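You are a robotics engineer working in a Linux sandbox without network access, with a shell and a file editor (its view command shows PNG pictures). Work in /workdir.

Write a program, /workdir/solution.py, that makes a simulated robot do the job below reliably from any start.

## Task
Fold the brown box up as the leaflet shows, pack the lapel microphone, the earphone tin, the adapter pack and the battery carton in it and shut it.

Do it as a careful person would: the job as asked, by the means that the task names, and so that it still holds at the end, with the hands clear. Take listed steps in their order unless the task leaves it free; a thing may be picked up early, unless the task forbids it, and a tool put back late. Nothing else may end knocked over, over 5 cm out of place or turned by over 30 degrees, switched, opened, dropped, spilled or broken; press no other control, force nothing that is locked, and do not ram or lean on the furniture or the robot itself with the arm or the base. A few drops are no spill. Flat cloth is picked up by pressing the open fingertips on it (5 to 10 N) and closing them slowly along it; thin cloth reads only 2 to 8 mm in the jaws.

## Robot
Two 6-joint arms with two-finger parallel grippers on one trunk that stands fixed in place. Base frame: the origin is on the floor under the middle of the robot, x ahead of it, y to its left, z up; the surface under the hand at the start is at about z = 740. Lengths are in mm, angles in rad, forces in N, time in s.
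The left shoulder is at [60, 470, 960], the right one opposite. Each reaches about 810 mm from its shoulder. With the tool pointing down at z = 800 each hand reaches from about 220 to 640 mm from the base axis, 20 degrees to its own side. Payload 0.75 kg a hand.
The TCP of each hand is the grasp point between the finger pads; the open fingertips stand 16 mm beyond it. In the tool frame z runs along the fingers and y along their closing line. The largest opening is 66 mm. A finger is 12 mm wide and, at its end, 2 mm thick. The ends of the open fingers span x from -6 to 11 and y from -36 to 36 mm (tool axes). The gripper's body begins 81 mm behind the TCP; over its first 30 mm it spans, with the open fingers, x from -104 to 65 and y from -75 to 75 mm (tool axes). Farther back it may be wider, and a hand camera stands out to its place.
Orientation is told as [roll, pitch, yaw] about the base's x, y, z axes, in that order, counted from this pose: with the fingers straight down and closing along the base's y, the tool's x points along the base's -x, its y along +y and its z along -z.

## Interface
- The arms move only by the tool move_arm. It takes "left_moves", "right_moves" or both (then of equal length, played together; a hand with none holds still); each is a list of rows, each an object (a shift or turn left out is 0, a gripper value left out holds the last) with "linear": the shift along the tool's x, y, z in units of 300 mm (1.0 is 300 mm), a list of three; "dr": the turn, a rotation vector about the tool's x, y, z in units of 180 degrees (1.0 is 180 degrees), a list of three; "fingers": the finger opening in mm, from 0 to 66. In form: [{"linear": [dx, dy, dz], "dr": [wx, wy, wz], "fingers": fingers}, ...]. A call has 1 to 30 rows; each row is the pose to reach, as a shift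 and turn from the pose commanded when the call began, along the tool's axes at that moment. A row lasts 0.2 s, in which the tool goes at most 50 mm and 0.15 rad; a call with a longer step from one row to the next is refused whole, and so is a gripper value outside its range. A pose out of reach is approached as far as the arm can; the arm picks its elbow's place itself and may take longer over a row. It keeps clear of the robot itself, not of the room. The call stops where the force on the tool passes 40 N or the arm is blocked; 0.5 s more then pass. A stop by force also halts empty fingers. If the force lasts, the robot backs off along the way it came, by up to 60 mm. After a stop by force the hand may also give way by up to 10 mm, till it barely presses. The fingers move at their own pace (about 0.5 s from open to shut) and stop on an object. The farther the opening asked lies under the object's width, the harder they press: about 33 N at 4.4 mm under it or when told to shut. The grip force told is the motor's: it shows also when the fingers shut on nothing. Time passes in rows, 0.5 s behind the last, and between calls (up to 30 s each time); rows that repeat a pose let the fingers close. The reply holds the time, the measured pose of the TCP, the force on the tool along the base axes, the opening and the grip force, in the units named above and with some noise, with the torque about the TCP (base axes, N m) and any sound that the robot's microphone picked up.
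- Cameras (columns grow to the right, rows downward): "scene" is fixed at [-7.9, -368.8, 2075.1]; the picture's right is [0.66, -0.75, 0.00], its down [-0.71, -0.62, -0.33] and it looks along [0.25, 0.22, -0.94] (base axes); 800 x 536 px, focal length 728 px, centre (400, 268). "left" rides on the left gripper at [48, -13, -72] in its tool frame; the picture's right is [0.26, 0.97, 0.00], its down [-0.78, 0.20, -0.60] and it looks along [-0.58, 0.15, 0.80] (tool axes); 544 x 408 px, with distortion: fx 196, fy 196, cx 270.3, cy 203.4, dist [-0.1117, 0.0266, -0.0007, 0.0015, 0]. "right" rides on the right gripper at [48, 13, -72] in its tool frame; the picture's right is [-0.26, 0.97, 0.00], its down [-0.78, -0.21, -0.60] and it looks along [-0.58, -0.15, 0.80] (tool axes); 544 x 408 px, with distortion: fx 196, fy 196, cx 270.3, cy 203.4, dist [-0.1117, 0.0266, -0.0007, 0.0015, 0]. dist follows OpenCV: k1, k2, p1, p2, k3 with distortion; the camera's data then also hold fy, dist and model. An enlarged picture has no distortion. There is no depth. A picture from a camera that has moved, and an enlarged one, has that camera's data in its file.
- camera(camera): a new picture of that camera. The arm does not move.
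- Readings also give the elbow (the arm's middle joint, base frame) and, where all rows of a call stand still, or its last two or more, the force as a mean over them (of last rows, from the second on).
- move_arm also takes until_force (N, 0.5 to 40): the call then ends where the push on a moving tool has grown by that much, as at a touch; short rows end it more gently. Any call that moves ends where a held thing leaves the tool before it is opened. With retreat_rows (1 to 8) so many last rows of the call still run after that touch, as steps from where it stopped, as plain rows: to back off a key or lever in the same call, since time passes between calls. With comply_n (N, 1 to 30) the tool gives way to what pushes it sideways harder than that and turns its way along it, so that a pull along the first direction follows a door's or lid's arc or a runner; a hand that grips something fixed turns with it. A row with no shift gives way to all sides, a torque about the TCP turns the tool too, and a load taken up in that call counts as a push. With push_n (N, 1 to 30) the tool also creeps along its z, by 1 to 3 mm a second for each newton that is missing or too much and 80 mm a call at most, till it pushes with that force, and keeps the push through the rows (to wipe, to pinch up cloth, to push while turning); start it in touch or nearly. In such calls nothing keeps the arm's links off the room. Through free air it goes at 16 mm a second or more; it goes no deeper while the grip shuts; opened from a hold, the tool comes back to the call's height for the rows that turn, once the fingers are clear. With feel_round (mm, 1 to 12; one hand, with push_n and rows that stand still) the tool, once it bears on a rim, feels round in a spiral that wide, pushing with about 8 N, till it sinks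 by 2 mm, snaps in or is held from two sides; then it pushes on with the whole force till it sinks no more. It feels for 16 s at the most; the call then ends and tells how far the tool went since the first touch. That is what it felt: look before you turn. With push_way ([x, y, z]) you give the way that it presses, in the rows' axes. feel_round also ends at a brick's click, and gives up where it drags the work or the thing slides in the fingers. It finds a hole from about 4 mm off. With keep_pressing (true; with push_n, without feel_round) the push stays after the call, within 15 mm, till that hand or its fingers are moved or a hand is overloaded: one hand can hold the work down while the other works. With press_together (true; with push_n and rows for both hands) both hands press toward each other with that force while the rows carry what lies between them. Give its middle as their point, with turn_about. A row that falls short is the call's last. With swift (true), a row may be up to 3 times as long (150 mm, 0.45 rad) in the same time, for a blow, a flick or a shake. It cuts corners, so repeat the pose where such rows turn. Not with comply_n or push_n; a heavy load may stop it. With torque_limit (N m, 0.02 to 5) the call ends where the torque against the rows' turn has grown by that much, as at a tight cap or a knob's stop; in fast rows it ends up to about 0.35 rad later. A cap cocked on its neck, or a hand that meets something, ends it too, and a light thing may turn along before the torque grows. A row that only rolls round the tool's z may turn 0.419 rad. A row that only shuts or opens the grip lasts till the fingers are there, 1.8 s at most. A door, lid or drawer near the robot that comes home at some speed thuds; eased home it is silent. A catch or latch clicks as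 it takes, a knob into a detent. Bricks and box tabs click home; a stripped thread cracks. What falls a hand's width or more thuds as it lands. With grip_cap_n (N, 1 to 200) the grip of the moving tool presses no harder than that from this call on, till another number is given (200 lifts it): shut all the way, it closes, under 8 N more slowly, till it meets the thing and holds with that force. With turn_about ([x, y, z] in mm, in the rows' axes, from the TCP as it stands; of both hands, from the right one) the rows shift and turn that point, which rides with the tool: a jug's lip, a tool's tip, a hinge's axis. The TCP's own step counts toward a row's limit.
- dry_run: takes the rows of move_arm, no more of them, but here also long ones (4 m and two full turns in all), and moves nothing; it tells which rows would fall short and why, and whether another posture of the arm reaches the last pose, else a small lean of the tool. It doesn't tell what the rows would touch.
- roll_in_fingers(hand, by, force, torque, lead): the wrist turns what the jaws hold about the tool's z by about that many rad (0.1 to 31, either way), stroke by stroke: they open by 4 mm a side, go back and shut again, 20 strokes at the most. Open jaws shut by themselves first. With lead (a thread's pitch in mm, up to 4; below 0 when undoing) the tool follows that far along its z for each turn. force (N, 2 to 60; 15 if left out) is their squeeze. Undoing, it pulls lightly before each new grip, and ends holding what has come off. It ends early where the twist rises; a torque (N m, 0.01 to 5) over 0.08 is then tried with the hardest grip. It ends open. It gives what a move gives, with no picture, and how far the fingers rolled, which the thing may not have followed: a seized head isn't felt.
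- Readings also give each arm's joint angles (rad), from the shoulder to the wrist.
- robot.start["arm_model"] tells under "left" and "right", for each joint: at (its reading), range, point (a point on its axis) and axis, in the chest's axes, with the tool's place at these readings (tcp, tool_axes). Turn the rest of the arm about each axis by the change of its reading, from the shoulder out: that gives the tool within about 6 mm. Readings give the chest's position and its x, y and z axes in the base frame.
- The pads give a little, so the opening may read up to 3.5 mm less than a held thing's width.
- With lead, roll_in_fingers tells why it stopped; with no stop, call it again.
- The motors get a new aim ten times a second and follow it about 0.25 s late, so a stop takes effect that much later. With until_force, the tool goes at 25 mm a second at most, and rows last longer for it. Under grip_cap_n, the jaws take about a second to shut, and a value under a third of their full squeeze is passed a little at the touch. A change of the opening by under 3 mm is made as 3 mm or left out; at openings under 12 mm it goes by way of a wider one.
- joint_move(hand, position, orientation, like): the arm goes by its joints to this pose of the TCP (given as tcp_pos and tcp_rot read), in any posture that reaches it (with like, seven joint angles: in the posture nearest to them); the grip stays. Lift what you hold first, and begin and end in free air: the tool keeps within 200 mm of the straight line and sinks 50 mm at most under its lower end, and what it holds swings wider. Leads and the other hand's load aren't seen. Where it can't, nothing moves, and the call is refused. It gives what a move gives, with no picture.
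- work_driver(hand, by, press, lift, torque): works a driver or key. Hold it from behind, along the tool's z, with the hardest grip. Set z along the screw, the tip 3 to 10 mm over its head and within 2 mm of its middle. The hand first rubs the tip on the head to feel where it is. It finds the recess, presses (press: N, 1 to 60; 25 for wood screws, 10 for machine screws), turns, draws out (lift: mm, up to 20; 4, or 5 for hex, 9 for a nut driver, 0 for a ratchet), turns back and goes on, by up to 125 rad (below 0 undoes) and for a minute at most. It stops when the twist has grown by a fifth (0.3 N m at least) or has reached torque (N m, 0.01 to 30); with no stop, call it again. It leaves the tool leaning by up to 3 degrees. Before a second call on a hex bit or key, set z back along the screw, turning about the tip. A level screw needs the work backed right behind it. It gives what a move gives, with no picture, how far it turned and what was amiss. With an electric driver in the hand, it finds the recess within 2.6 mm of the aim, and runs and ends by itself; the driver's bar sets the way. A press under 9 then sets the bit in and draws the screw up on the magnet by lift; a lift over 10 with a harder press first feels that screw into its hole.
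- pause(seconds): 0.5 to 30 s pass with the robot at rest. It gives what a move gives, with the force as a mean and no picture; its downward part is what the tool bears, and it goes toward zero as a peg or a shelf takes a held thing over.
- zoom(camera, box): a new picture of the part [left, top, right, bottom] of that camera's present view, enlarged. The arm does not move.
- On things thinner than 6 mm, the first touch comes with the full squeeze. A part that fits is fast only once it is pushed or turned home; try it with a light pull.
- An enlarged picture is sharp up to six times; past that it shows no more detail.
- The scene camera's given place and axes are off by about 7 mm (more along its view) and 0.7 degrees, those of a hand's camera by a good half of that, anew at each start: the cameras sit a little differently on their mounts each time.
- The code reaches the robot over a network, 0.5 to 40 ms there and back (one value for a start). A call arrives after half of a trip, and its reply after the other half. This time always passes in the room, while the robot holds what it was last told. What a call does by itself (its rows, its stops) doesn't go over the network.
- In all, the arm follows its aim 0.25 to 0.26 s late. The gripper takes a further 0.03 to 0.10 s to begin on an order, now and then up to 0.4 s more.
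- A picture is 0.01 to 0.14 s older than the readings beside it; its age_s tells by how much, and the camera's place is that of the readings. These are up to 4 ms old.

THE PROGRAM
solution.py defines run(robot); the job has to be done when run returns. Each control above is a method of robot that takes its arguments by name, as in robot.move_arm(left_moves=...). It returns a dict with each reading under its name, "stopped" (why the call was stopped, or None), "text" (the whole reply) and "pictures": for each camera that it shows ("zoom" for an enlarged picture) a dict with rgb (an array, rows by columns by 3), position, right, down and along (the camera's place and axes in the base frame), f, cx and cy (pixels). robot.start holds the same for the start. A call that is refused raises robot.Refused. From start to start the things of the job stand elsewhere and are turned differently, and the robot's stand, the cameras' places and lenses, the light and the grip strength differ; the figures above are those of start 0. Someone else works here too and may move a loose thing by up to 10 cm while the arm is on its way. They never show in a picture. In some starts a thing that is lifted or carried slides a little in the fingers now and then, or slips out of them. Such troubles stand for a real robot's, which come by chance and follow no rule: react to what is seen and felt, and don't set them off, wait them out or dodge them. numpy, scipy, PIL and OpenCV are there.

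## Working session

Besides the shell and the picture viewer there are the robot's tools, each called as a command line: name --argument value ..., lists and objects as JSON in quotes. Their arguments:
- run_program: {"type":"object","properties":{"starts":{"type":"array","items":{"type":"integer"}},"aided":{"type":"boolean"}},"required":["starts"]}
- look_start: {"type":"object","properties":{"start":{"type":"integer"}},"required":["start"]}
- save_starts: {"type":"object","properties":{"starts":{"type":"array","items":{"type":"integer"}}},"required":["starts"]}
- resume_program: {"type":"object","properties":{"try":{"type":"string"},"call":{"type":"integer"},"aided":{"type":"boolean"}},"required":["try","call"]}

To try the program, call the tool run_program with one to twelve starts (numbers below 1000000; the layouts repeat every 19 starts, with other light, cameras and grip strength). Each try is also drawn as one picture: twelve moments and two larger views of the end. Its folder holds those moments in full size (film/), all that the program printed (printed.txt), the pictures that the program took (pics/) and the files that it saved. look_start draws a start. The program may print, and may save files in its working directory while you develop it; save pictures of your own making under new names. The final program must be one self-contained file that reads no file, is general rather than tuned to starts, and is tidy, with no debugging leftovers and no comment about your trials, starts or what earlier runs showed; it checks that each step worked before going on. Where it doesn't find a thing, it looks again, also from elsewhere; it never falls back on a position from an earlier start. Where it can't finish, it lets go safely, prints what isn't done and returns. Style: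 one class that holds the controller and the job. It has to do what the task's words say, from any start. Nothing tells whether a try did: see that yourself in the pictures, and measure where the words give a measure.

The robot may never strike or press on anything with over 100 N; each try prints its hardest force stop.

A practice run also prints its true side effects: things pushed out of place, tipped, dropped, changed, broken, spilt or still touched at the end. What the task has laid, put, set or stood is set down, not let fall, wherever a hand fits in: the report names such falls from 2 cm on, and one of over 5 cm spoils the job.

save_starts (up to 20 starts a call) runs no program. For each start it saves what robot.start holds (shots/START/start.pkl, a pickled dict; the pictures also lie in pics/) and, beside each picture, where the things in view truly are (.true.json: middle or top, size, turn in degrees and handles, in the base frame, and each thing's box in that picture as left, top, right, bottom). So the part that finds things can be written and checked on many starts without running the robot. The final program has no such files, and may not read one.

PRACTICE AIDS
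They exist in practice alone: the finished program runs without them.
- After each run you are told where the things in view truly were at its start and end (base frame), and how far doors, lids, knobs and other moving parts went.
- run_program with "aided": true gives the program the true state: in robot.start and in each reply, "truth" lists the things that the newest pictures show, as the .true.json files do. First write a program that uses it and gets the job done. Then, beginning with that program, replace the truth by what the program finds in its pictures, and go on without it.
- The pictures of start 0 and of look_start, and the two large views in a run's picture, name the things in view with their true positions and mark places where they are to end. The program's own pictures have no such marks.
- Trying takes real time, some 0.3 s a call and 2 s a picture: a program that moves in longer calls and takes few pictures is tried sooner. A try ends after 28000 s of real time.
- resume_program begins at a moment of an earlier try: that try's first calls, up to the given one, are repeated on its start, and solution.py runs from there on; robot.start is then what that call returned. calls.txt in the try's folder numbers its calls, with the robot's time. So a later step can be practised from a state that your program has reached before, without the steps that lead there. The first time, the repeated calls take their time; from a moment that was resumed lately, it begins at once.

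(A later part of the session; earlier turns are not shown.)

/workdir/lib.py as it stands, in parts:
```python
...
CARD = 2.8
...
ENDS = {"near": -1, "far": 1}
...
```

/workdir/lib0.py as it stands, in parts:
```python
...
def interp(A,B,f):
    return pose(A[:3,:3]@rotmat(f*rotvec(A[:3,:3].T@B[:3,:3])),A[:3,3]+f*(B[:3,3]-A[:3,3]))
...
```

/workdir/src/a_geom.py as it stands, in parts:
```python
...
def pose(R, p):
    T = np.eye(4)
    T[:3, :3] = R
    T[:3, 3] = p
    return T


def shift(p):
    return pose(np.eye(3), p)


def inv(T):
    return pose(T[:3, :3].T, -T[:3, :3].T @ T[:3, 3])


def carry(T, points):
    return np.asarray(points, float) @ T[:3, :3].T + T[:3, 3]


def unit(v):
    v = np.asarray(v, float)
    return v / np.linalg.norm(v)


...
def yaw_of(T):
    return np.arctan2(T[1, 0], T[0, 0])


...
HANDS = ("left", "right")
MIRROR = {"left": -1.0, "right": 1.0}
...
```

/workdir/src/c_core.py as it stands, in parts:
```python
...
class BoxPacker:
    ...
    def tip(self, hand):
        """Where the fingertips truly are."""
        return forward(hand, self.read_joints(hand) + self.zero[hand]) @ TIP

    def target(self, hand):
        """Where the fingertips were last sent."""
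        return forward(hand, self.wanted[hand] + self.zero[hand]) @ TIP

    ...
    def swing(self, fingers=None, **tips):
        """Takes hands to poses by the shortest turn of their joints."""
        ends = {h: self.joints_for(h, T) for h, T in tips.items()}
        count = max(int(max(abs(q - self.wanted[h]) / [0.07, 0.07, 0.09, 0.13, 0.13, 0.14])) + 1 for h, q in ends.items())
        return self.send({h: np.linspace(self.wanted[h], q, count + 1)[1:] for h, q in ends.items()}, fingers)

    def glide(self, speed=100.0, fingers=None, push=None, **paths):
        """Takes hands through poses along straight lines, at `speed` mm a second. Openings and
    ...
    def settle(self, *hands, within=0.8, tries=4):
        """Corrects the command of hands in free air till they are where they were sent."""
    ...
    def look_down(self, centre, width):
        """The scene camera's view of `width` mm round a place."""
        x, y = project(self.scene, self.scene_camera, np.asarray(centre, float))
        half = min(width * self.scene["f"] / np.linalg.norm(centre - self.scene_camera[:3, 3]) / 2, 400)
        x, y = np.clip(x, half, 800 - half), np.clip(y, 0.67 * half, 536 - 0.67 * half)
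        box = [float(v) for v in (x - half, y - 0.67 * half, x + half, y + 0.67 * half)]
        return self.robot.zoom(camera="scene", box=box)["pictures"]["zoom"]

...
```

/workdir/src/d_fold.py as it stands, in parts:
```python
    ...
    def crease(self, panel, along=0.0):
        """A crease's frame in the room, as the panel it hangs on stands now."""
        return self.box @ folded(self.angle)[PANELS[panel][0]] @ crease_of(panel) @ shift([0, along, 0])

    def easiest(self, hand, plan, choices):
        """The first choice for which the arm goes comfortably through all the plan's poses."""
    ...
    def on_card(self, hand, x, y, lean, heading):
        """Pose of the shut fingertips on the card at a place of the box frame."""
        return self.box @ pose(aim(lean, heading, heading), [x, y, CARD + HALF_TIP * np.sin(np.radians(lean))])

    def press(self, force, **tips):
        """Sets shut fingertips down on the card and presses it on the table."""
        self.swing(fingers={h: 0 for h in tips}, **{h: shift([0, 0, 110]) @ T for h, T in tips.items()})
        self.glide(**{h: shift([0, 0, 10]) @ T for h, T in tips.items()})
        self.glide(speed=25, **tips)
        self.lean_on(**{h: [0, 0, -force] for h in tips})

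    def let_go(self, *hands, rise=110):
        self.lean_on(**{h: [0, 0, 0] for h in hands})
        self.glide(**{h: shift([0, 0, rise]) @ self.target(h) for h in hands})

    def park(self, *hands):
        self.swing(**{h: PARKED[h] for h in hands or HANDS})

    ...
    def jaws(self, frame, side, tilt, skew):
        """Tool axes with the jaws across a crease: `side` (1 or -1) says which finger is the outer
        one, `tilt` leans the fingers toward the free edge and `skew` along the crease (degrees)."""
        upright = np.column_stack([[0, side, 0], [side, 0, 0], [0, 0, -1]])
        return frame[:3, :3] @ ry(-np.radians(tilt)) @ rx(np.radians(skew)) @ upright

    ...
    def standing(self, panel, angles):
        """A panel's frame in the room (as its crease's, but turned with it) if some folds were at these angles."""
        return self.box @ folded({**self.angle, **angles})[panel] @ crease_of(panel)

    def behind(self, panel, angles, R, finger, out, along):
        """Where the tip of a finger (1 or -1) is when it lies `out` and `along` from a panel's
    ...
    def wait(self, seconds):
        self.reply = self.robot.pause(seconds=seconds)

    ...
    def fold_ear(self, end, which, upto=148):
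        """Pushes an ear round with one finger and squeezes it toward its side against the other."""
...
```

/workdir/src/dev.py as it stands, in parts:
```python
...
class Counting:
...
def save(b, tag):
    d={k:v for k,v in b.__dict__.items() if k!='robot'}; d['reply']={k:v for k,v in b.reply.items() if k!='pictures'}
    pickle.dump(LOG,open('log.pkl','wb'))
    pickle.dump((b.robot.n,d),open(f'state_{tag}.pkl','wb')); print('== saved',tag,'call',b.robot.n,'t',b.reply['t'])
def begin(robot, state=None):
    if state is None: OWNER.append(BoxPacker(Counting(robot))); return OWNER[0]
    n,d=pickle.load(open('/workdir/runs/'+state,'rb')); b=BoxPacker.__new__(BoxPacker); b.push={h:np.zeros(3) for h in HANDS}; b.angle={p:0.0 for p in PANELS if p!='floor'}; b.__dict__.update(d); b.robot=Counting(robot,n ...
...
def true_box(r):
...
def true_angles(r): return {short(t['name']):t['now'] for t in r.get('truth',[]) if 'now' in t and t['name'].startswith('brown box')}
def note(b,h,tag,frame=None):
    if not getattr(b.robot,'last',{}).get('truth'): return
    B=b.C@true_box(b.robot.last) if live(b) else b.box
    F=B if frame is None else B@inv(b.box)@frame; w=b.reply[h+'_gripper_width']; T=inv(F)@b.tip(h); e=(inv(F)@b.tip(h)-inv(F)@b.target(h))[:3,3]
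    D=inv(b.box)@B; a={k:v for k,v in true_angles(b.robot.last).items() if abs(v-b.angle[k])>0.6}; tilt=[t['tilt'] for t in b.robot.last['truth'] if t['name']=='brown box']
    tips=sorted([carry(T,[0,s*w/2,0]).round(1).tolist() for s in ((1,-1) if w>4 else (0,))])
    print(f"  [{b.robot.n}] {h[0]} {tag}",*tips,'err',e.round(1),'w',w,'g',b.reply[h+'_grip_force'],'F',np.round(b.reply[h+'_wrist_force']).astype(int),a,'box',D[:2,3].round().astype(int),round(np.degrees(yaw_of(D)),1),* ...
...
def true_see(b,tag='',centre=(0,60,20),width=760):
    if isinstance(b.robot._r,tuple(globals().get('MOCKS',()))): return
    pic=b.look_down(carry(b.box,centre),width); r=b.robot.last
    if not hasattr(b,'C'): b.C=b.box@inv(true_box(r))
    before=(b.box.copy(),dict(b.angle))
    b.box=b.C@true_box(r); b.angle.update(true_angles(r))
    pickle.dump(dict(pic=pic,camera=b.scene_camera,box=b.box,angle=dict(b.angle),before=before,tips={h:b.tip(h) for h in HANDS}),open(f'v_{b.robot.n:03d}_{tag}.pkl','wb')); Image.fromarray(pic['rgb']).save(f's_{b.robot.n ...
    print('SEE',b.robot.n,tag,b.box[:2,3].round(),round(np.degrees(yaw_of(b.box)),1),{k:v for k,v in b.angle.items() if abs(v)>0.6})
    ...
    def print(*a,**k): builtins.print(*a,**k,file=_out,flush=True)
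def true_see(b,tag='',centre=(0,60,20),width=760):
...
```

```bash
cd /workdir; cat src/d_fold.py; cat src/dev.py; cat mk.sh last.sh e8.py; cat mock.py
```

```text
    # -------- holding the blank

    def crease(self, panel, along=0.0):
        """A crease's frame in the room, as the panel it hangs on stands now."""
        return self.box @ folded(self.angle)[PANELS[panel][0]] @ crease_of(panel) @ shift([0, along, 0])

    def easiest(self, hand, plan, choices):
        """The first choice for which the arm goes comfortably through all the plan's poses."""
        margins = []
        for choice in choices:
            margins.append(min(ease(hand, T) for T in plan(choice)))
            if margins[-1] >= 0:
                break
        print("  easiest", hand, choices[int(np.argmax(margins))], np.round(max(margins), 1))
        return choices[int(np.argmax(margins))]

    def on_card(self, hand, x, y, lean, heading):
        """Pose of the shut fingertips on the card at a place of the box frame."""
        return self.box @ pose(aim(lean, heading, heading), [x, y, CARD + HALF_TIP * np.sin(np.radians(lean))])

    def press(self, force, **tips):
        """Sets shut fingertips down on the card and presses it on the table."""
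        self.swing(fingers={h: 0 for h in tips}, **{h: shift([0, 0, 110]) @ T for h, T in tips.items()})
        self.glide(**{h: shift([0, 0, 10]) @ T for h, T in tips.items()})
        self.glide(speed=25, **tips)
        self.lean_on(**{h: [0, 0, -force] for h in tips})

    def let_go(self, *hands, rise=110):
        self.lean_on(**{h: [0, 0, 0] for h in hands})
        self.glide(**{h: shift([0, 0, rise]) @ self.target(h) for h in hands})

    def park(self, *hands):
        self.swing(**{h: PARKED[h] for h in hands or HANDS})

    def slide_blank(self, goal):
        """Slides the flat blank to a pose with a hand on each end."""
        tips = {"left": self.on_card("left", -20, 200, 15, -35), "right": self.on_card("right", -20, -70, 28, 50)}
        self.press(8, **tips)
        motion = goal @ inv(self.box)
        drag = {h: 2.5 * unit((motion @ T - T)[:3, 3] + 1e-6) + [0, 0, -8] for h, T in tips.items()}
        self.lean_on(**drag)
        self.glide(speed=40, **{h: motion @ T for h, T in tips.items()})
        self.let_go(*HANDS)
        self.box = goal

    # -------- folding

    def jaws(self, frame, side, tilt, skew):
        """Tool axes with the jaws across a crease: `side` (1 or -1) says which finger is the outer
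        one, `tilt` leans the fingers toward the free edge and `skew` along the crease (degrees)."""
        upright = np.column_stack([[0, side, 0], [side, 0, 0], [0, 0, -1]])
        return frame[:3, :3] @ ry(-np.radians(tilt)) @ rx(np.radians(skew)) @ upright

    def finger_at(self, frame, side, tilt, skew, out, up, offset):
        """Pose with the lower corner of a fingertip, `offset` mm outward of the jaws' middle, at a
        place across a crease."""
        R = self.jaws(frame, side, tilt, skew)
        return pose(R, carry(frame, [out, 0, up])) @ shift([np.sign(R[2, 0]) * HALF_TIP * min(abs(skew) / 3, 1), -side * offset, 0])

    def prise(self, hand, frame, width, upto=44, back=12.5):
        """Raises a flat panel: one fingertip presses behind the crease, the other grips the panel's
        edge, and the hand rolls over the first."""
        def rolled(angle, style):
            side, first, last = style
            edge = np.array([back + width * np.cos(np.radians(angle)), width * np.sin(np.radians(angle)) - CARD + 0.3])
            opening = np.linalg.norm(edge) if angle else 66
            return self.finger_at(frame, side, np.degrees(np.arctan2(edge[1], edge[0])), first + (last - first) * angle / upto,
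                                  -back, CARD / 2, -opening / 2)

        skews = range(-40, 41, 10)
        styles = sorted(((side, a, b) for side in (1, -1) for a in skews for b in skews),
                        key=lambda k: 2 * abs(k[1]) + abs(k[1] - k[2]) + 8 * self.turned_in(hand, rolled(0, (k[0], 0, 0))))
        style = self.easiest(hand, lambda k: [shift([0, 0, 70]) @ rolled(0, k)] + [rolled(a, k) for a in np.linspace(0, upto, 6)], styles)
        start = rolled(0, style)
        self.swing(fingers={hand: 66}, **{hand: shift([0, 0, 70]) @ start})
        self.glide(**{hand: shift([0, 0, 9]) @ start})
        self.glide(speed=15, **{hand: shift([0, 0, 3]) @ start})
        self.settle(hand)
        self.glide(speed=15, **{hand: start})
        self.lean_on(**{hand: [0, 0, -20]})
        self.note(hand, "down", frame)
        self.grip(hand, 0, grip_cap_n=14)
        self.note(hand, "shut", frame)
        self.glide(speed=40, **{hand: [rolled(a, style) for a in np.linspace(1, 24, 5)]})
        self.note(hand, "24", frame)
        self.grip(hand, 0, grip_cap_n=7)
        self.note(hand, "cap", frame)
        for a in np.arange(34, upto + 1, 10):
            self.glide(speed=40, **{hand: [rolled(a - 5, style), rolled(a, style)]})
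            self.note(hand, a, frame)
        self.glide(speed=40, push={hand: [0, 0, -8]}, **{hand: [rolled(a, style) for a in np.linspace(upto, upto - SPRING_BACK + 3, 5)]})
        self.note(hand, "back", frame)
        self.lean_on(**{hand: [0, 0, 0]})
        self.grip(hand, 66, grip_cap_n=200)
        self.note(hand, "open", frame)
        self.glide(**{hand: self.target(hand) @ shift([0, 0, -70])})

    def turned_in(self, hand, tip):
        """How much a hand's small camera faces away from its own shoulder, from -1 to 1."""
        return tip[:3, 0] @ unit(tip[:3, 3] - SHOULDER[hand])

    def standing(self, panel, angles):
        """A panel's frame in the room (as its crease's, but turned with it) if some folds were at these angles."""
        return self.box @ folded({**self.angle, **angles})[panel] @ crease_of(panel)

    def behind(self, panel, angles, R, finger, out, along):
        """Where the tip of a finger (1 or -1) is when it lies `out` and `along` from a panel's
        crease and the finger touches the panel's outside; R holds the tool's axes."""
        frame = self.standing(panel, angles)
        points = (FINGER * [1, finger, 1]) @ R.T @ frame[:3, :3] + [out, along, 0]
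        corners = carry(inv(crease_of(panel)), [(x, y, 0) for x, y in PANELS[panel][3]])
        over = (points[:, 0] <= corners[:, 0].max()) & (points[:, 1] >= corners[:, 1].min()) & (points[:, 1] <= corners[:, 1].max())
        return carry(frame, [out, along, -CARD / 2 - points[over, 2].max(initial=0)])

    def wait(self, seconds):
        self.reply = self.robot.pause(seconds=seconds)

    def fold_side(self, end, upto=155):
        """Takes a side that is off the table well over, holds it there and lets it rise to upright."""
        panel, hand, along = end + " side", "left", 66 * ENDS[end]
        crease, start = self.crease(panel, along), self.angle[panel]

        def hooked(angle, style, gap=0.0):
            side, first, skew = style
            tilt = np.interp(angle, [50, 110], [first, -18])
            R = self.jaws(crease, side, tilt, skew)
            overlap = min(13, 49 * np.sin(np.radians(start)) - 6 + (angle - start) / 6)
            out = 49 - overlap * np.sin(np.radians(min(angle + FINGER_RAKE - tilt, 90)))
            return pose(R, self.behind(panel, {panel: angle}, R, side, out, along) + gap * crease[:3, 0]) @ shift([0, -33 * side, 0])

        def path(style):
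            return [shift([0, 0, 80]) @ hooked(start, style, 8), hooked(start, style, 8)] + [hooked(a, style) for a in (start, 60, 90, 120, upto)]

        style = self.easiest(hand, path, [(ENDS[end], tilt, -ENDS[end] * skew) for tilt in (-18, -12, -6, 0) for skew in (10, 20, 30, 40)])
        self.press(12, right=self.on_card("right", -5 * ENDS[end], -48, 35, 82))
        self.swing(fingers={hand: 66}, **{hand: path(style)[0]})
        self.glide(**{hand: path(style)[1]})
        self.settle(hand)
        self.note(hand, "behind", crease)
        angles = np.linspace(start, upto, 16)
        self.glide(speed=40, push={hand: [self.standing(panel, {panel: a})[:3, 2] * a / 20 for a in angles]},
                   **{hand: [hooked(a, style) for a in angles]})
        self.note(hand, "over", crease)
        self.wait(10)
        self.note(hand, "held", crease)
        self.glide(speed=60, push={hand: [0, 0, 0]}, **{hand: [hooked(a, style) for a in np.linspace(upto, 65, 8)]})
        self.note(hand, "back", crease)
        self.glide(**{hand: shift([0, 0, 80]) @ self.target(hand)})
        self.angle[panel] = 84.0

    def fold_ear(self, end, which, upto=148):
        """Pushes an ear round with one finger and squeezes it toward its side against the other."""
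        panel, hand = f"{end} {which} ear", "right" if which == "front" else "left"
        side, start = self.standing(end + " side", {}), self.angle[panel]
        along = 3 * np.sign(self.crease(panel)[2, 1])

        def pushing(angle, style, gap=0.0):
            """The hand's pose and opening."""
            outer, tilt, skew = style
            R = self.jaws(self.crease(end + " side"), outer, tilt, skew)
            inner = self.behind(panel, {panel: angle}, R, -outer, 40, along) - gap * side[:3, 2]
            to_wall = ((inner - side[:3, 3]) @ side[:3, 2] + CARD / 2) / -(outer * R[:, 1] @ side[:3, 2])
            opening = np.clip(to_wall + np.interp(angle, [100, 125], [12, 0]), 0, 66)
            return pose(R, inner) @ shift([0, outer * opening / 2, 0]), opening

        def path(style):
            return [shift([0, 0, 70]) @ pushing(start, style, 10)[0], pushing(start, style, 10)[0]] + [pushing(a, style)[0] for a in (45, 90, upto)]

        way = ENDS[end] * -MIRROR[hand]
        styles = [(way, tilt, -way * skew) for tilt in (0, 8, 16) for skew in (10, 0, 20, 30, 38)]
        style = self.easiest(hand, path, styles)
        self.swing(fingers={hand: 0}, **{hand: path(style)[0]})
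        self.glide(**{hand: path(style)[1]})
        self.settle(hand)
        self.note(hand, "behind")
        poses, openings = zip(*[pushing(a, style) for a in np.linspace(start, upto, 16)])
        for i in (0,8,12):
            j = {0:8,8:12,12:16}[i]
            self.glide(speed=40, fingers={hand: openings[i:j]}, **{hand: list(poses[i:j])})
            self.note(hand, f"to {np.linspace(start, upto, 16)[j-1]:.0f} w {openings[j-1]:.1f}")
        self.wait(10)
        self.note(hand, "held")
        poses, openings = zip(*[pushing(a, style) for a in np.linspace(upto, 70, 7)])
        self.glide(speed=60, fingers={hand: openings}, **{hand: list(poses)})
        self.note(hand, "back")
        self.glide(**{hand: shift([0, 0, 70]) @ self.target(hand)})
        self.angle[panel] = 86.0


import pickle, os
from PIL import Image
np.set_printoptions(precision=2, suppress=True, linewidth=220)
LOG=[]; OWNER=[]
class Counting:
    def __init__(s, robot, n=0): s._r=robot; s.n=n; s.start=robot.start; s.Refused=robot.Refused
    def __getattr__(s, name):
        f=getattr(s._r,name)
        def call(**kw):
            s.n+=1; r=f(**kw); s.last=r
            if name=='move_arm' and OWNER: LOG.append((s.n,{h:OWNER[0].command[h].copy() for h in HANDS},{k:v for k,v in r.items() if k not in('text','pictures')}))
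            return r
        return call
def save(b, tag):
    d={k:v for k,v in b.__dict__.items() if k!='robot'}; d['reply']={k:v for k,v in b.reply.items() if k!='pictures'}
    pickle.dump(LOG,open('log.pkl','wb'))
    pickle.dump((b.robot.n,d),open(f'state_{tag}.pkl','wb')); print('== saved',tag,'call',b.robot.n,'t',b.reply['t'])
def begin(robot, state=None):
    if state is None: OWNER.append(BoxPacker(Counting(robot))); return OWNER[0]
    n,d=pickle.load(open('/workdir/runs/'+state,'rb')); b=BoxPacker.__new__(BoxPacker); b.push={h:np.zeros(3) for h in HANDS}; b.angle={p:0.0 for p in PANELS if p!='floor'}; b.__dict__.update(d); b.robot=Counting(robot,n); OWNER.append(b); return b
def angles(r):
    return {short(t['name']):t['now'] for t in r.get('truth',[]) if 'now' in t and abs(t['now'])>0.5}
def boxtruth(r):
    return [(t['centre'],t['yaw'],t['tilt']) for t in r.get('truth',[]) if t['name']=='brown box']
def show(b,h,tag=''):
    T=inv(b.box)@b.tip(h); W=inv(b.box)@b.target(h)
    print(tag,h[0],'tip',T[:3,3].round(1),'err',(T[:3,3]-W[:3,3]).round(1),'F',b.reply[h+'_wrist_force'],angles(b.robot.last),boxtruth(b.robot.last))
def snap(b,tag,p=(0,0,20),w=420):
    pic=b.look_down(carry(b.box,p),w); Image.fromarray(pic['rgb']).save(f's_{b.robot.n:03d}_{tag}.png'); print('  snap',b.robot.n,tag,angles(b.robot.last),boxtruth(b.robot.last))
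def hsnap(b,h,tag):
    pic,q=b.look(h); Image.fromarray(pic['rgb']).save(f's_{b.robot.n:03d}_{tag}.png'); print('  hsnap',b.robot.n,tag,angles(b.robot.last))

PIV={'left side':(-96.5,0),'left back ear':(-121.9,88.3),'back wall':(0,91.6),'left front ear':(-121.9,-88.3),'front wall':(0,-91.6),'left lid wing':(-92,227.3),'right lid wing':(92,227.3),'wall top':(0,-140.5),'lid':(0,140.5),'inner wall':(0,-147.4),'right side':(96.5,0),'right front ear':(121.9,-88.3),'right back ear':(121.9,88.3),'lid flap':(0,314)}
def true_box(r):
    T={t['name']:t for t in r['truth']}; A=[(0,0)]; Q=[T['brown box']['centre'][:2]]
    for k,v in PIV.items():
        t=T.get('brown box '+k)
        if t and abs(t['pivot'][2]-741.5)<1.6 and abs(np.hypot(*np.subtract(t['pivot'][:2],Q[0]))-np.hypot(*v))<2: A.append(v); Q.append(t['pivot'][:2])
    A=np.array(A,float); Q=np.array(Q,float); a=A-A.mean(0); q=Q-Q.mean(0)
    th=np.arctan2((a[:,0]*q[:,1]-a[:,1]*q[:,0]).sum(),(a*q).sum()) if len(A)>2 else np.radians(T['brown box']['yaw'])
    return pose(rz(th),np.r_[Q.mean(0)-rz(th)[:2,:2]@A.mean(0),TABLE])

def short(n): return n[10:].replace('left','near').replace('right','far').replace('lid wing','wing').replace('lid flap','flap')
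def live(b): return bool(getattr(b.robot,'last',{}).get('truth')) and any(t['name']=='brown box' for t in b.robot.last['truth'])
def true_angles(r): return {short(t['name']):t['now'] for t in r.get('truth',[]) if 'now' in t and t['name'].startswith('brown box')}
def note(b,h,tag,frame=None):
    if not getattr(b.robot,'last',{}).get('truth'): return
    B=b.C@true_box(b.robot.last) if live(b) else b.box
    F=B if frame is None else B@inv(b.box)@frame; w=b.reply[h+'_gripper_width']; T=inv(F)@b.tip(h); e=(inv(F)@b.tip(h)-inv(F)@b.target(h))[:3,3]
    D=inv(b.box)@B; a={k:v for k,v in true_angles(b.robot.last).items() if abs(v-b.angle[k])>0.6}; tilt=[t['tilt'] for t in b.robot.last['truth'] if t['name']=='brown box']
    tips=sorted([carry(T,[0,s*w/2,0]).round(1).tolist() for s in ((1,-1) if w>4 else (0,))])
    print(f"  [{b.robot.n}] {h[0]} {tag}",*tips,'err',e.round(1),'w',w,'g',b.reply[h+'_grip_force'],'F',np.round(b.reply[h+'_wrist_force']).astype(int),a,'box',D[:2,3].round().astype(int),round(np.degrees(yaw_of(D)),1),*([f'tilt {tilt[0]}'] if tilt and tilt[0] else []),*[l for l in b.reply['text'].split('\n') if 'sound' in l.lower() or 'click' in l.lower()])
BoxPacker.note=note
def true_see(b,tag='',centre=(0,60,20),width=760):
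    if isinstance(b.robot._r,tuple(globals().get('MOCKS',()))): return
    pic=b.look_down(carry(b.box,centre),width); r=b.robot.last
    if not hasattr(b,'C'): b.C=b.box@inv(true_box(r))
    before=(b.box.copy(),dict(b.angle))
    b.box=b.C@true_box(r); b.angle.update(true_angles(r))
    pickle.dump(dict(pic=pic,camera=b.scene_camera,box=b.box,angle=dict(b.angle),before=before,tips={h:b.tip(h) for h in HANDS}),open(f'v_{b.robot.n:03d}_{tag}.pkl','wb')); Image.fromarray(pic['rgb']).save(f's_{b.robot.n:03d}_{tag}.png')
    print('SEE',b.robot.n,tag,b.box[:2,3].round(),round(np.degrees(yaw_of(b.box)),1),{k:v for k,v in b.angle.items() if abs(v)>0.6})
BoxPacker.see=true_see
import builtins, sys
if os.getcwd()!='/workdir':
    _out=open('out.txt','w')
    def print(*a,**k): builtins.print(*a,**k,file=_out,flush=True)
def true_see(b,tag='',centre=(0,60,20),width=760):
    if isinstance(b.robot._r,tuple(globals().get('MOCKS',()))): return
    pic=b.look_down(carry(b.box,centre),width); r=b.robot.last
    if not hasattr(b,'C'): b.C=b.box@inv(true_box(r))
    before=(b.box.copy(),dict(b.angle))
    b.reply=b.robot.pause(seconds=0.5); r=b.robot.last
    b.box=b.C@true_box(r); b.angle.update(true_angles(r))
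    pickle.dump(dict(pic=pic,camera=b.scene_camera,box=b.box,angle=dict(b.angle),before=before,tips={h:b.tip(h) for h in HANDS}),open(f'v_{b.robot.n:03d}_{tag}.pkl','wb')); Image.fromarray(pic['rgb']).save(f's_{b.robot.n:03d}_{tag}.png')
    print('SEE',b.robot.n,tag,b.box[:2,3].round(),round(np.degrees(yaw_of(b.box)),1),{k:v for k,v in b.angle.items() if abs(v)>0.6},'unseen',[k for k in b.angle if k not in true_angles(r)])
BoxPacker.see=true_see
#!/bin/bash
cd /workdir; cat src/[a-c]_*.py $(ls src/d_*.py src/e_*.py 2>/dev/null) src/dev.py $1 > solution.py; cat src/[a-c]_*.py $(ls src/d_*.py src/e_*.py 2>/dev/null) src/dev.py > lib.py; python3 -m py_compile solution.py
#!/bin/bash
cd /workdir; d=$(ls -d runs/* | tail -1); echo $d; grep -v easiest $d/out.txt | cut -c1-${1:-230}
def run(robot):
    b=begin(robot,'013_start14/state_prised.pkl'); b.angle.update({'near side':25.7,'far side':16.5})
    b.see('prised')
    for end in ENDS:
        b.fold_side(end); b.let_go('right'); b.park(); b.see(end); save(b,end)
    for which,holder,spot in (('front','left',(0,48,35,-82)),('back','right',(0,-48,35,82))):
        b.press(12,**{holder:b.on_card(holder,*spot)})
        for end in ENDS: b.fold_ear(end,which)
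        b.let_go(holder); b.park(); b.see(which); save(b,which)
"""offline kinematic stand-in: checks reach, wrist margin and clearances of a script"""
from lib import *
import lib
from scipy.spatial import ConvexHull
import itertools
def boxv(x,y,z): return np.array(list(itertools.product(x,y,z)),float)
def hand_parts(w,hand):
    P={}
    for s in (1,-1):
        v=np.vstack([boxv((-3,8.4),(0,2),(16,)),boxv((-19,24),(5.5,25.5),(-37,)),boxv((-24,29),(7,28),(-53,)),boxv((-17,22),(7,28),(-75,))])
        P['f%+d'%s]=(v+[0,w/2,0])*[1,s,1]
    P['rail']=boxv((-22,22),(-76,76),(-99,-74)); P['body']=boxv((-28,28),(-30,30),(-200,-99))
    P['d405']=np.vstack([boxv((-104,),(-25,25),(-128,-103)),boxv((-62,),(-25,25),(-146,-118)),boxv((-25,),(-12,12),(-125,-88))])
    c=13*MIRROR[hand]; P['cam']=np.vstack([boxv((38,65),(c-12,c+12),(-93,-68)),boxv((20,),(c-4,c+4),(-95,-88))])
    return P
def dense(v,step=7):
    H=ConvexHull(v); out=[v]
    for s in H.simplices:
        a,b,c=v[s]; n=int(max(np.linalg.norm(b-a),np.linalg.norm(c-a),np.linalg.norm(c-b))/step)+1
        out.append([a+(b-a)*i/n+(c-a)*j/n for i in range(n+1) for j in range(n+1-i)])
    p=np.vstack(out); return p[np.unique((p/(step*0.6)).round(),axis=0,return_index=True)[1]]
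_c={}
def cached(w,hand):
    k=(round(w),hand)
    if k not in _c: _c[k]={n:(v,np.unique(ConvexHull(v).equations.round(5),axis=0),np.vstack([v,dense(v)])) for n,v in hand_parts(k[0],hand).items()}
    return _c[k]
def hand_gap(Tl,wl,Tr,wr):
    best=(1e9,); D=inv(Tl)@Tr
    for n,(v,E,_) in cached(wl,'left').items():
        for m,(_,_,p) in cached(wr,'right').items():
            best=min(best,((carry(D,p)@E[:,:3].T+E[:,3]).max(1).min(),n,m))
    return best
def panel_solids(A):
    F=folded({p:A.get(p,0) for p in PANELS}); return {n:carry(F[n],[(x,y,z) for x,y in PANELS[n][3] for z in (0,2.8)]) for n in PANELS}
_d={}
def flat_dense(n):
    if n not in _d: _d[n]=dense(np.array([(x,y,z) for x,y in PANELS[n][3] for z in (0,2.8)],float),5)
    return _d[n]
def panel_gaps(A,T,w,hand,lim=6,skip=()):
    """T: TCP pose in the box frame"""
    out={}
    for n,F in folded({p:A.get(p,0) for p in PANELS}).items():
        p=carry(inv(T)@F,flat_dense(n)); p=p[(abs(p-[0,0,-90])<[125,95,125]).all(1)]
        if not len(p): continue
        for m,(_,E,_) in cached(w,hand).items():
            if m in skip: continue
            d=(p@E[:,:3].T+E[:,3]).max(1).min()
            if d<lim: out[n+'/'+m]=round(float(d),1)
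    return out
def render(A,hands,view=(200,35),size=(420,330),scale=0.85,centre=(0,20,60),title=''):
    az,el=np.radians(view); d=-np.array([np.cos(el)*np.cos(az),np.cos(el)*np.sin(az),np.sin(el)]); r=unit(np.cross(d,[0,0,1])); dn=np.cross(d,r)
    W,H=size; im=np.full((H,W,3),235,np.uint8); zb=np.full((H,W),1e9)
    S=[(v,(200,150,90)) for v in panel_solids(A).values()]
    for h,(T,w) in hands.items(): S+=[(carry(T,v),(90,110,190) if h=='left' else (190,80,80)) for v in hand_parts(w,h).values()]
    for v,col in S:
        Hh=ConvexHull(v); q=(v-centre)@np.c_[r,dn,d]; q[:,:2]=q[:,:2]*scale+[W/2,H/2]
        for s,e in zip(Hh.simplices,Hh.equations):
            if e[:3]@d>-1e-3: continue
            m=np.zeros((H,W),np.uint8); cv2.fillConvexPoly(m,np.round(q[s,:2]*16).astype(np.int32),1,shift=4); ii,jj=np.nonzero(m)
            co=np.linalg.lstsq(np.c_[q[s,:2],np.ones(3)],q[s,2],rcond=None)[0]; z=np.clip(co[0]*jj+co[1]*ii+co[2],q[s,2].min(),q[s,2].max()); k=z<zb[ii,jj]
            zb[ii[k],jj[k]]=z[k]; im[ii[k],jj[k]]=np.array(col)*(0.55+0.45*abs(e[:3]@unit([0.3,0.5,0.8])))
    cv2.putText(im,title,(4,14),0,0.45,(0,0,0)); return im
class Mock:
    Refused=Exception
    def __init__(s,b):
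        s.b=b; s.cmd={h:b.command[h].copy() for h in HANDS}; s.w={h:b.reply[h+'_gripper_width'] for h in HANDS}; s.start=b.reply; s.trace=[]; s.k=0
    def move_arm(s,left_moves=None,right_moves=None,**kw):
        M={h:m for h,m in (('left',left_moves),('right',right_moves)) if m}; c0=dict(s.cmd); s.k+=1
        for i in range(len(next(iter(M.values())))):
            for h,m in M.items():
                s.cmd[h]=c0[h]@pose(rotmat(np.array(m[i]['dr'])*np.pi),np.array(m[i]['linear'])*300); s.w[h]=m[i].get('fingers',s.w[h])
            s.trace.append((s.k,dict(s.cmd),dict(s.w),dict(s.b.angle),s.b.box.copy()))
        r={'stopped':None,'text':'','t':0}
        for h in HANDS:
            q=inverse(h,s.cmd[h]); r[h+'_joint angles']=np.insert(q,2,0); r[h+'_gripper_width']=s.w[h]; r[h+'_wrist_force']=[0,0,0]; r[h+'_tcp_pos']=s.cmd[h][:3,3]; r[h+'_tcp_rot']=Rotation.from_matrix(s.cmd[h][:3,:3]@DOWN).as_euler('xyz')
        return r
    def pause(s,seconds): return s.b.reply
    def report(s):
        W={}
        def low(k,v,info):
            if k not in W or v<W[k][0]: W[k]=(round(float(v),1),info)
        for k,cmd,w,A,B in s.trace:
            T={}
            for h in HANDS:
                q=inverse(h,cmd[h]); T[h]=forward(h,q+s.b.zero[h]); low(h+' q5',np.degrees(q[4]),k); low(h+' lim',np.degrees(min((q-JOINT_LOW).min(),(JOINT_HIGH-q).min())),k); low(h+' elbow',np.degrees(q[2])-11.3,k)
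                for n,(v,_,_) in cached(w[h],h).items():
                    p=carry(T[h],v)
                    if n[0]!='f': low(h+' table',p[:,2].min()-TABLE,(k,n))
                    low(h+' stand',np.maximum(p[:,0]-180,p[:,2]-835).min(),(k,n))
            for h in HANDS:
                if np.linalg.norm(T[h][:3,3]-B[:3,3])<420:
                    for key,g in panel_gaps(A,inv(B)@T[h],w[h],h,lim=8,skip=('f+1','f-1')).items(): low(h[0]+' '+key,g,k)
            if apart(T['left'],T['right'])[0]<350: g=hand_gap(T['left'],w['left'],T['right'],w['right']); low('hands',g[0],(k,)+g[1:])
        print('MOCK',{k:v for k,v in W.items() if v[0]<20})
if __name__=='__main__':
    import sys
    ns={}; src=open(sys.argv[1]).read(); ns.update(vars(lib)); keep={}
    def mbegin(robot,state=None):
        n,d=pickle.load(open('/workdir/runs/'+state,'rb')); b=BoxPacker.__new__(BoxPacker); b.push={h:np.zeros(3) for h in HANDS}; b.angle={p:0.0 for p in PANELS if p!='floor'}; b.__dict__.update(d)
        for h in HANDS: b.droop[h]=np.zeros(6); b.command[h]=forward(h,b.wanted[h])
        lib.JOINT_FRICTION[:]=0; lib.JOINT_STIFFNESS[:]=1e12; keep['m']=Mock(b); b.robot=Counting(keep['m'],n); print('RESUME',state.split('/')[0],n); return b
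    lib.MOCKS=(Mock,)
    nop=lambda *a,**k:None
    ns.update(begin=mbegin,snap=nop,hsnap=nop,save=nop,show=nop); exec(src,ns)
    try: ns['run'](None)
    finally: keep['m'].report()
```

```bash
cd /workdir; ls runs/017_start14 runs/017_start14/film; ./last.sh 260; cat sheet.py
```

```text
runs/017_start14:
calls.txt
film
film.png
log.pkl
out.txt
pics
printed.txt
s_086_prised.png
s_105_near.png
s_124_far.png
s_156_front.png
solution.py
state_far.pkl
state_front.pkl
state_near.pkl
v_086_prised.pkl
v_105_near.pkl
v_124_far.pkl
v_156_front.pkl

runs/017_start14/film:
00_149s.png
01_157s.png
02_165s.png
03_180s.png
04_191s.png
05_205s.png
06_239s.png
07_253s.png
08_266s.png
09_281s.png
10_296s.png
11_304s.png
runs/017_start14
SEE 86 prised [445.  84.] 1.0 {'near side': 25.7, 'near wing': 0.7, 'far side': 16.5} unseen ['front wall', 'wall top', 'inner wall', 'near side', 'near front ear', 'far side', 'far front ear', 'far back ear']
  [96] l behind [-13.7, 3.0, 28.5] [48.9, 3.4, 8.3] err [0.2 0.7 0.2] w 65.8 g 0.1 F [ 4 -6 -6] {} box [1 3] 0.1
  [97] l over [-90.2, 3.6, 42.6] [-27.2, 3.8, 22.5] err [2.  0.8 5. ] w 66.1 g 0.2 F [-12   9  24] {'near back ear': -15.7, 'near side': 143.4, 'near front ear': -15.8} box [2 3] -0.1
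  [98] l held [-92.1, 3.2, 38.6] [-29.4, 4.0, 18.6] err [-0.4  0.7  1. ] w 65.8 g 0.1 F [-5  3 12] {'near back ear': -46.3, 'near side': 151.2, 'near front ear': -46.3} box [2 3] -0.2
  [99] l back [-46.1, 1.8, 51.7] [16.6, 2.3, 31.8] err [-2.8 -1.1 -0.4] w 65.8 g 0.1 F [ 6 -7 -4] {'near back ear': -22.8, 'near side': 89.6, 'near front ear': -22.8} box [2 3] -0.2
SEE 105 near [447.  86.] 0.6 {'near side': 84.0, 'near back ear': -22.8, 'near wing': 0.7, 'far side': 16.5} unseen ['front wall', 'wall top', 'inner wall', 'near side', 'near front ear', 'far side', 'far front ear', 'far back ear']
== saved near call 105 t 192.1
  [115] l behind [-15.1, -2.5, 16.0] [49.2, -2.5, 1.9] err [-2.3 -0.2 -2.3] w 65.8 g 0.2 F [-2 -1 -2] {'near side': 89.5, 'near front ear': -22.8} box [2 2] 0.2
  [116] l over [-83.6, 1.0, 42.6] [-20.4, -2.9, 23.5] err [4.4 4.9 3.1] w 66.1 g 0.7 F [13 -3  7] {'far back ear': -2.5, 'far side': 136.1, 'far front ear': -2.6, 'near side': 89.5, 'near front ear': -22.8} box [-3  4] 2.7
  [117] l held [-84.4, 0.7, 41.9] [-21.2, -3.0, 22.9] err [3.4 4.9 2.4] w 66.1 g 0.3 F [9 0 5] {'far back ear': -6.7, 'far side': 137.8, 'far front ear': -6.7, 'near side': 89.4, 'near front ear': -22.8} box [-3  4] 2.7
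  [118] l back [-44.4, -7.5, 46.6] [19.4, -10.6, 30.7] err [-4.1 -0.7 -0.5] w 65.8 g 0.0 F [-10   4   4] {'far back ear': -1.0, 'far side': 81.6, 'near side': 89.4, 'near front ear': -22.8, 'far front ear': -0.8} box [-3  4] 2.8
SEE 124 far [444.  89.] 3.3 {'near side': 84.0, 'near back ear': -22.8, 'near wing': 0.7, 'far side': 84.0} unseen ['front wall', 'wall top', 'inner wall', 'near side', 'near front ear', 'far side', 'far front ear', 'far back ear']
== saved far call 124 t 235.2
  [133] r behind [-124.3, -128.5, 27.3] err [0.  0.2 0.2] w 0.0 g 18.9 F [ 3  6 -5] {'near front ear': -17.8, 'near side': 88.6, 'far side': 81.6, 'far back ear': -1.0} box [0 0] -0.1
  [134] r to 69 w 46.3 [-117.5, -122.3, 36.7] [-72.3, -124.8, 36.2] err [ 4.3 -7.5  3.3] w 45.2 g 0.2 F [-12 -17   5] {'near front ear': 22.8, 'back wall': 1.9, 'near side': 112.0, 'front wall': -8.4, 'wall top': 3.7, 'far side': 81.6, 'inner wall': 2.8, 'far 
  [135] r to 109 w 49.8 [-114.9, -116.4, 35.7] [-66.8, -123.6, 35.2] err [ 19.2 -27.2   1.5] w 48.7 g 0.0 F [-13 -28   8] {'near front ear': 24.3, 'back wall': 2.8, 'near side': 119.8, 'front wall': -12.9, 'wall top': 6.1, 'far side': 76.1, 'inner wall': 4.1} 
  [136] r to 148 w 26.4 [-91.2, -119.3, 35.3] [-66.6, -123.5, 35.1] err [ 39.1 -44.8   2.9] w 24.9 g 0.1 F [-13 -34  11] {'near front ear': 24.6, 'back wall': 2.9, 'front wall': -13.2, 'wall top': 6.7, 'near side': 119.9, 'inner wall': 3.8, 'far side': 75.0} b
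  [137] r held [-91.3, -118.3, 35.5] [-66.1, -122.5, 35.5] err [ 39.7 -43.5   3.2] w 25.5 g 0.0 F [ -7 -28  10] {'near front ear': 26.7, 'back wall': 3.0, 'front wall': -13.9, 'wall top': 7.2, 'near side': 119.0, 'inner wall': 3.8, 'far side': 74.2} box [26 27
  [138] r back [-125.0, -126.4, 33.9] [-78.6, -127.3, 33.8] err [2.9 1.6 0.6] w 46.4 g 0.8 F [ 7 10 -5] {'near front ear': 7.9, 'near side': 114.6, 'front wall': -2.5, 'wall top': 0.9, 'far side': 73.9, 'inner wall': 1.4} box [14 15] 0.5 tilt 1
STOP stopped in row 4 (right hand): the force on the tool passed its limit at 40 N (the readings are from after the stop); the commanded pose is now the measured one []
  [145] r behind [51.9, -168.4, 25.1] err [-0.1 -1.5 -1.3] w 0.0 g 20.5 F [ 1  2 -4] {'inner wall': 1.4, 'wall top': 0.9, 'near side': 89.7, 'far front ear': -0.8, 'far side': 69.8, 'near front ear': 4.8} box [48 26] 11.0
  [146] r to 69 w 51.2 [-10.3, -135.4, 30.7] [38.1, -144.8, 44.6] err [-0.9 -0.2 -2.8] w 51.3 g 0.1 F [-7 -5  1] {'wall top': 0.9, 'inner wall': 1.4, 'near side': 89.7, 'far front ear': -0.8, 'near front ear': 4.8, 'far side': 69.8} box [48 26] 11.0
  [147] r to 109 w 52.1 [-8.8, -105.2, 36.1] [39.9, -114.5, 50.4] err [-0.6  1.5  2.2] w 51.6 g 0.1 F [-9 -8  3] {'wall top': 0.9, 'near side': 89.7, 'inner wall': 1.4, 'far front ear': -0.8, 'near front ear': 4.8, 'far side': 69.8} box [48 26] 11.0
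  [148] r to 148 w 26.8 [13.2, -86.0, 35.2] [38.1, -90.9, 42.6] err [ 1.  -0.7  3. ] w 26.4 g 0.0 F [-11 -10   3] {'near side': 89.7, 'wall top': 0.9, 'far front ear': -0.8, 'inner wall': 1.4, 'near front ear': 4.8, 'far side': 69.8} box [48 26] 11.0
  [149] r held [13.4, -85.4, 34.4] [38.3, -90.3, 41.8] err [ 1.2 -0.2  2.2] w 26.4 g 0.1 F [-6 -5  2] {'near side': 89.7, 'wall top': 0.9, 'far front ear': -0.8, 'inner wall': 1.4, 'near front ear': 4.8, 'far side': 69.8} box [48 26] 11.0
  [150] r back [-11.8, -135.2, 30.5] [37.0, -144.4, 44.4] err [-2.2 -0.5 -3.1] w 51.6 g 0.0 F [12  9 -5] {'wall top': 0.9, 'inner wall': 1.4, 'near side': 89.7, 'far front ear': -0.8, 'near front ear': 4.8, 'far side': 69.8} box [48 26] 11.0
SEE 156 front [490. 117.] 14.3 {'near side': 84.0, 'near front ear': 86.0, 'near back ear': -22.7, 'far side': 84.0, 'far front ear': 86.0, 'far wing': 1.0} unseen ['front wall', 'wall top', 'inner wall', 'near side', 'near front ear', 'far side', 'far front e
== saved front call 156 t 304.2
import sys
from PIL import Image, ImageDraw
# sheet.py out cols width files...
out,cols,w=sys.argv[1],int(sys.argv[2]),int(sys.argv[3]); fs=sys.argv[4:]
ims=[Image.open(f).convert('RGB') for f in fs]; ims=[i.resize((w,int(i.height*w/i.width)),Image.LANCZOS) for i in ims]
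h=max(i.height for i in ims); W=Image.new('RGB',(cols*w,h*((len(ims)+cols-1)//cols)))
for j,(i,f) in enumerate(zip(ims,fs)):
    ImageDraw.Draw(i).text((3,3),f.split('/')[-1][:-4],fill=(255,255,0)); W.paste(i,((j%cols)*w,(j//cols)*h))
W.save(out)
```

```bash
cd /workdir; python3 sheet.py tmp/a.png 2 800 runs/017_start14/s_124_far.png runs/017_start14/film/07_253s.png runs/017_start14/film/08_266s.png runs/017_start14/s_156_front.png; grep '\[13[45]\]' runs/017_start14/out.txt
```

```text
  [134] r to 69 w 46.3 [-117.5, -122.3, 36.7] [-72.3, -124.8, 36.2] err [ 4.3 -7.5  3.3] w 45.2 g 0.2 F [-12 -17   5] {'near front ear': 22.8, 'back wall': 1.9, 'near side': 112.0, 'front wall': -8.4, 'wall top': 3.7, 'far side': 81.6, 'inner wall': 2.8, 'far back ear': -1.0} box [6 4] 1.7 tilt 2
  [135] r to 109 w 49.8 [-114.9, -116.4, 35.7] [-66.8, -123.6, 35.2] err [ 19.2 -27.2   1.5] w 48.7 g 0.0 F [-13 -28   8] {'near front ear': 24.3, 'back wall': 2.8, 'near side': 119.8, 'front wall': -12.9, 'wall top': 6.1, 'far side': 76.1, 'inner wall': 4.1} box [19 17] 3.9 tilt 3
```

View /workdir/tmp/a.png

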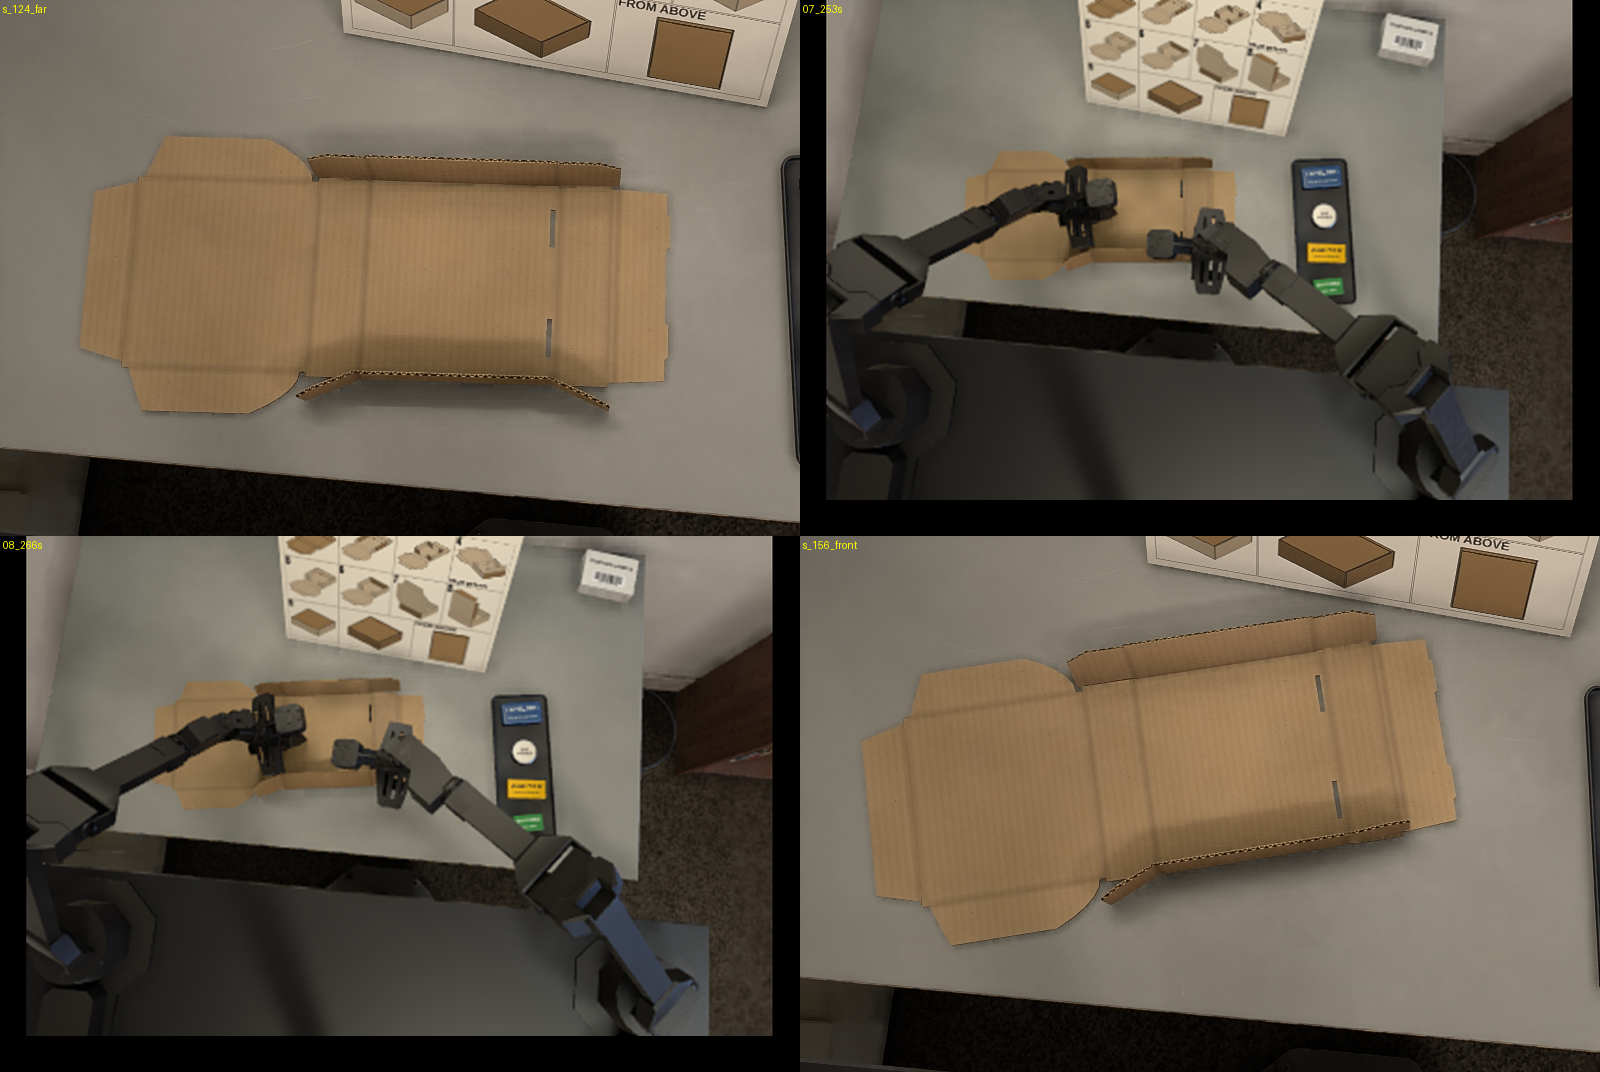

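```bash
cd /workdir; python3 - <<'EOF'
s=open('src/d_fold.py').read()
i=s.index('    def fold_ear(')
s=s[:i]+'''    def fold_ear(self, end, which, upto=146):
        """Sweeps an ear in with the outer fingertip, then takes it on with the inner one and
        squeezes it toward its side."""
        panel, hand = f"{end} {which} ear", "right" if which == "front" else "left"
        side, start = self.standing(end + " side", {}), self.angle[panel]
        along = -7 * np.sign(self.crease(panel)[2, 1])
        outward, away = -unit(side[:3, 2] * [1, 1, 0]), self.crease(panel)[:3, 0]

        def sweeping(angle, style):
            outer, tilt, skew = style
            R = self.jaws(self.crease(end + " side"), outer, tilt, skew)
            return pose(R, self.behind(panel, {panel: angle}, R, outer, 40, along)) @ shift([0, -33 * outer, 0])

        def squeezing(angle, style):
            """The hand's pose and opening."""
            outer, tilt, skew = style
            R = self.jaws(self.crease(end + " side"), outer, tilt, skew)
            inner = self.behind(panel, {panel: angle}, R, -outer, 40, along)
            to_wall = ((inner - side[:3, 3]) @ side[:3, 2] + CARD / 2) / -(outer * R[:, 1] @ side[:3, 2])
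            opening = np.clip(to_wall + np.interp(angle, [100, 125], [14, 0]), 0, 66)
            return pose(R, inner) @ shift([0, outer * opening / 2, 0]), opening

        def path(style):
            first = shift(16 * outward) @ sweeping(min(start, 40), style)
            return [shift([0, 0, 70]) @ first, first] + [sweeping(a, style) for a in (45, 100)] + [squeezing(a, style)[0] for a in (35, 90, upto)]

        way = ENDS[end] * -MIRROR[hand]
        style = self.easiest(hand, path, [(way, tilt, -way * skew) for tilt in (0, 5, 10) for skew in (28, 34, 40)])
        self.swing(fingers={hand: 66}, **{hand: path(style)[0]})
        self.glide(**{hand: path(style)[1]})
        self.settle(hand)
        self.note(hand, "behind")
        self.glide(speed=40, **{hand: [sweeping(a, style) for a in np.linspace(start, 50, 5)]})
        self.note(hand, "50")
        self.glide(speed=40, **{hand: [sweeping(a, style) for a in np.linspace(60, 100, 5)]})
        self.note(hand, "swept")
        again, opening = squeezing(35, style)
        self.glide(**{hand: [shift(35 * away) @ sweeping(60, style)]})
        self.glide(fingers={hand: opening}, **{hand: [shift(25 * away) @ again, again]})
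        self.note(hand, "again")
        poses, openings = zip(*[squeezing(a, style) for a in np.linspace(40, upto, 12)])
        self.glide(speed=40, fingers={hand: openings}, **{hand: list(poses)})
        self.note(hand, f"squeezed {openings[-1]:.1f}")
        self.wait(10)
        self.note(hand, "held")
        poses, openings = zip(*[squeezing(a, style) for a in np.linspace(upto - 12, 65, 6)])
        self.glide(speed=60, fingers={hand: openings}, **{hand: list(poses)})
        self.note(hand, "back")
        self.glide(**{hand: shift([0, 0, 70]) @ self.target(hand)})
        self.angle[panel] = 86.0
'''
open('src/d_fold.py','w').write(s)
s=open('src/dev.py').read()
i=s.index('def true_see'); j=s.index('import builtins'); k=s.rindex('def true_see')
s=s[:i]+s[j:k]+'''def true_see(b,tag='',centre=(0,60,20),width=760):
    if isinstance(b.robot._r,tuple(globals().get('MOCKS',()))): return
    r=b.robot.camera(camera='scene'); A=true_angles(r); B=true_box(r)
    pic=b.look_down(carry(b.box,centre),width); A.update(true_angles(b.robot.last))
    if not hasattr(b,'C'): b.C=b.box@inv(B)
    before=(b.box.copy(),dict(b.angle))
    b.box=b.C@B; b.angle.update(A)
    pickle.dump(dict(pic=pic,camera=b.scene_camera,box=b.box,angle=dict(b.angle),seen=list(A),before=before,tips={h:b.tip(h) for h in HANDS}),open(f'v_{b.robot.n:03d}_{tag}.pkl','wb')); Image.fromarray(pic['rgb']).save(f's_{b.robot.n:03d}_{tag}.png')
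    print('SEE',b.robot.n,tag,b.box[:2,3].round(),round(np.degrees(yaw_of(b.box)),1),{k:v for k,v in b.angle.items() if abs(v)>0.6},'unseen',[k for k in b.angle if k not in A])
BoxPacker.see=true_see
'''
open('src/dev.py','w').write(s)
EOF
cat > e8.py <<'EOF'
def run(robot):
    b=begin(robot,'017_start14/state_far.pkl'); b.angle.update({'near side':89.5,'far side':81.6,'near front ear':-22.8})
    b.see('sides')
    for which,holder,spot in (('front','left',(0,48,35,-82)),('back','right',(0,-48,35,82))):
        b.press(12,**{holder:b.on_card(holder,*spot)})
        for end in ENDS: b.fold_ear(end,which)
        b.let_go(holder); b.park(); b.see(which); save(b,which)
EOF
./mk.sh e8.py; python3 mock.py e8.py
```

```text
RESUME 017_start14 124
  easiest right (1.0, 0, -28.0) 13.1
  easiest right (-1.0, 10, 40.0) -4.0
  easiest left (-1.0, 0, 28.0) 10.6
  easiest left (1.0, 0, -28.0) 15.9
MOCK {'right lim': (2.8, 20)}
```

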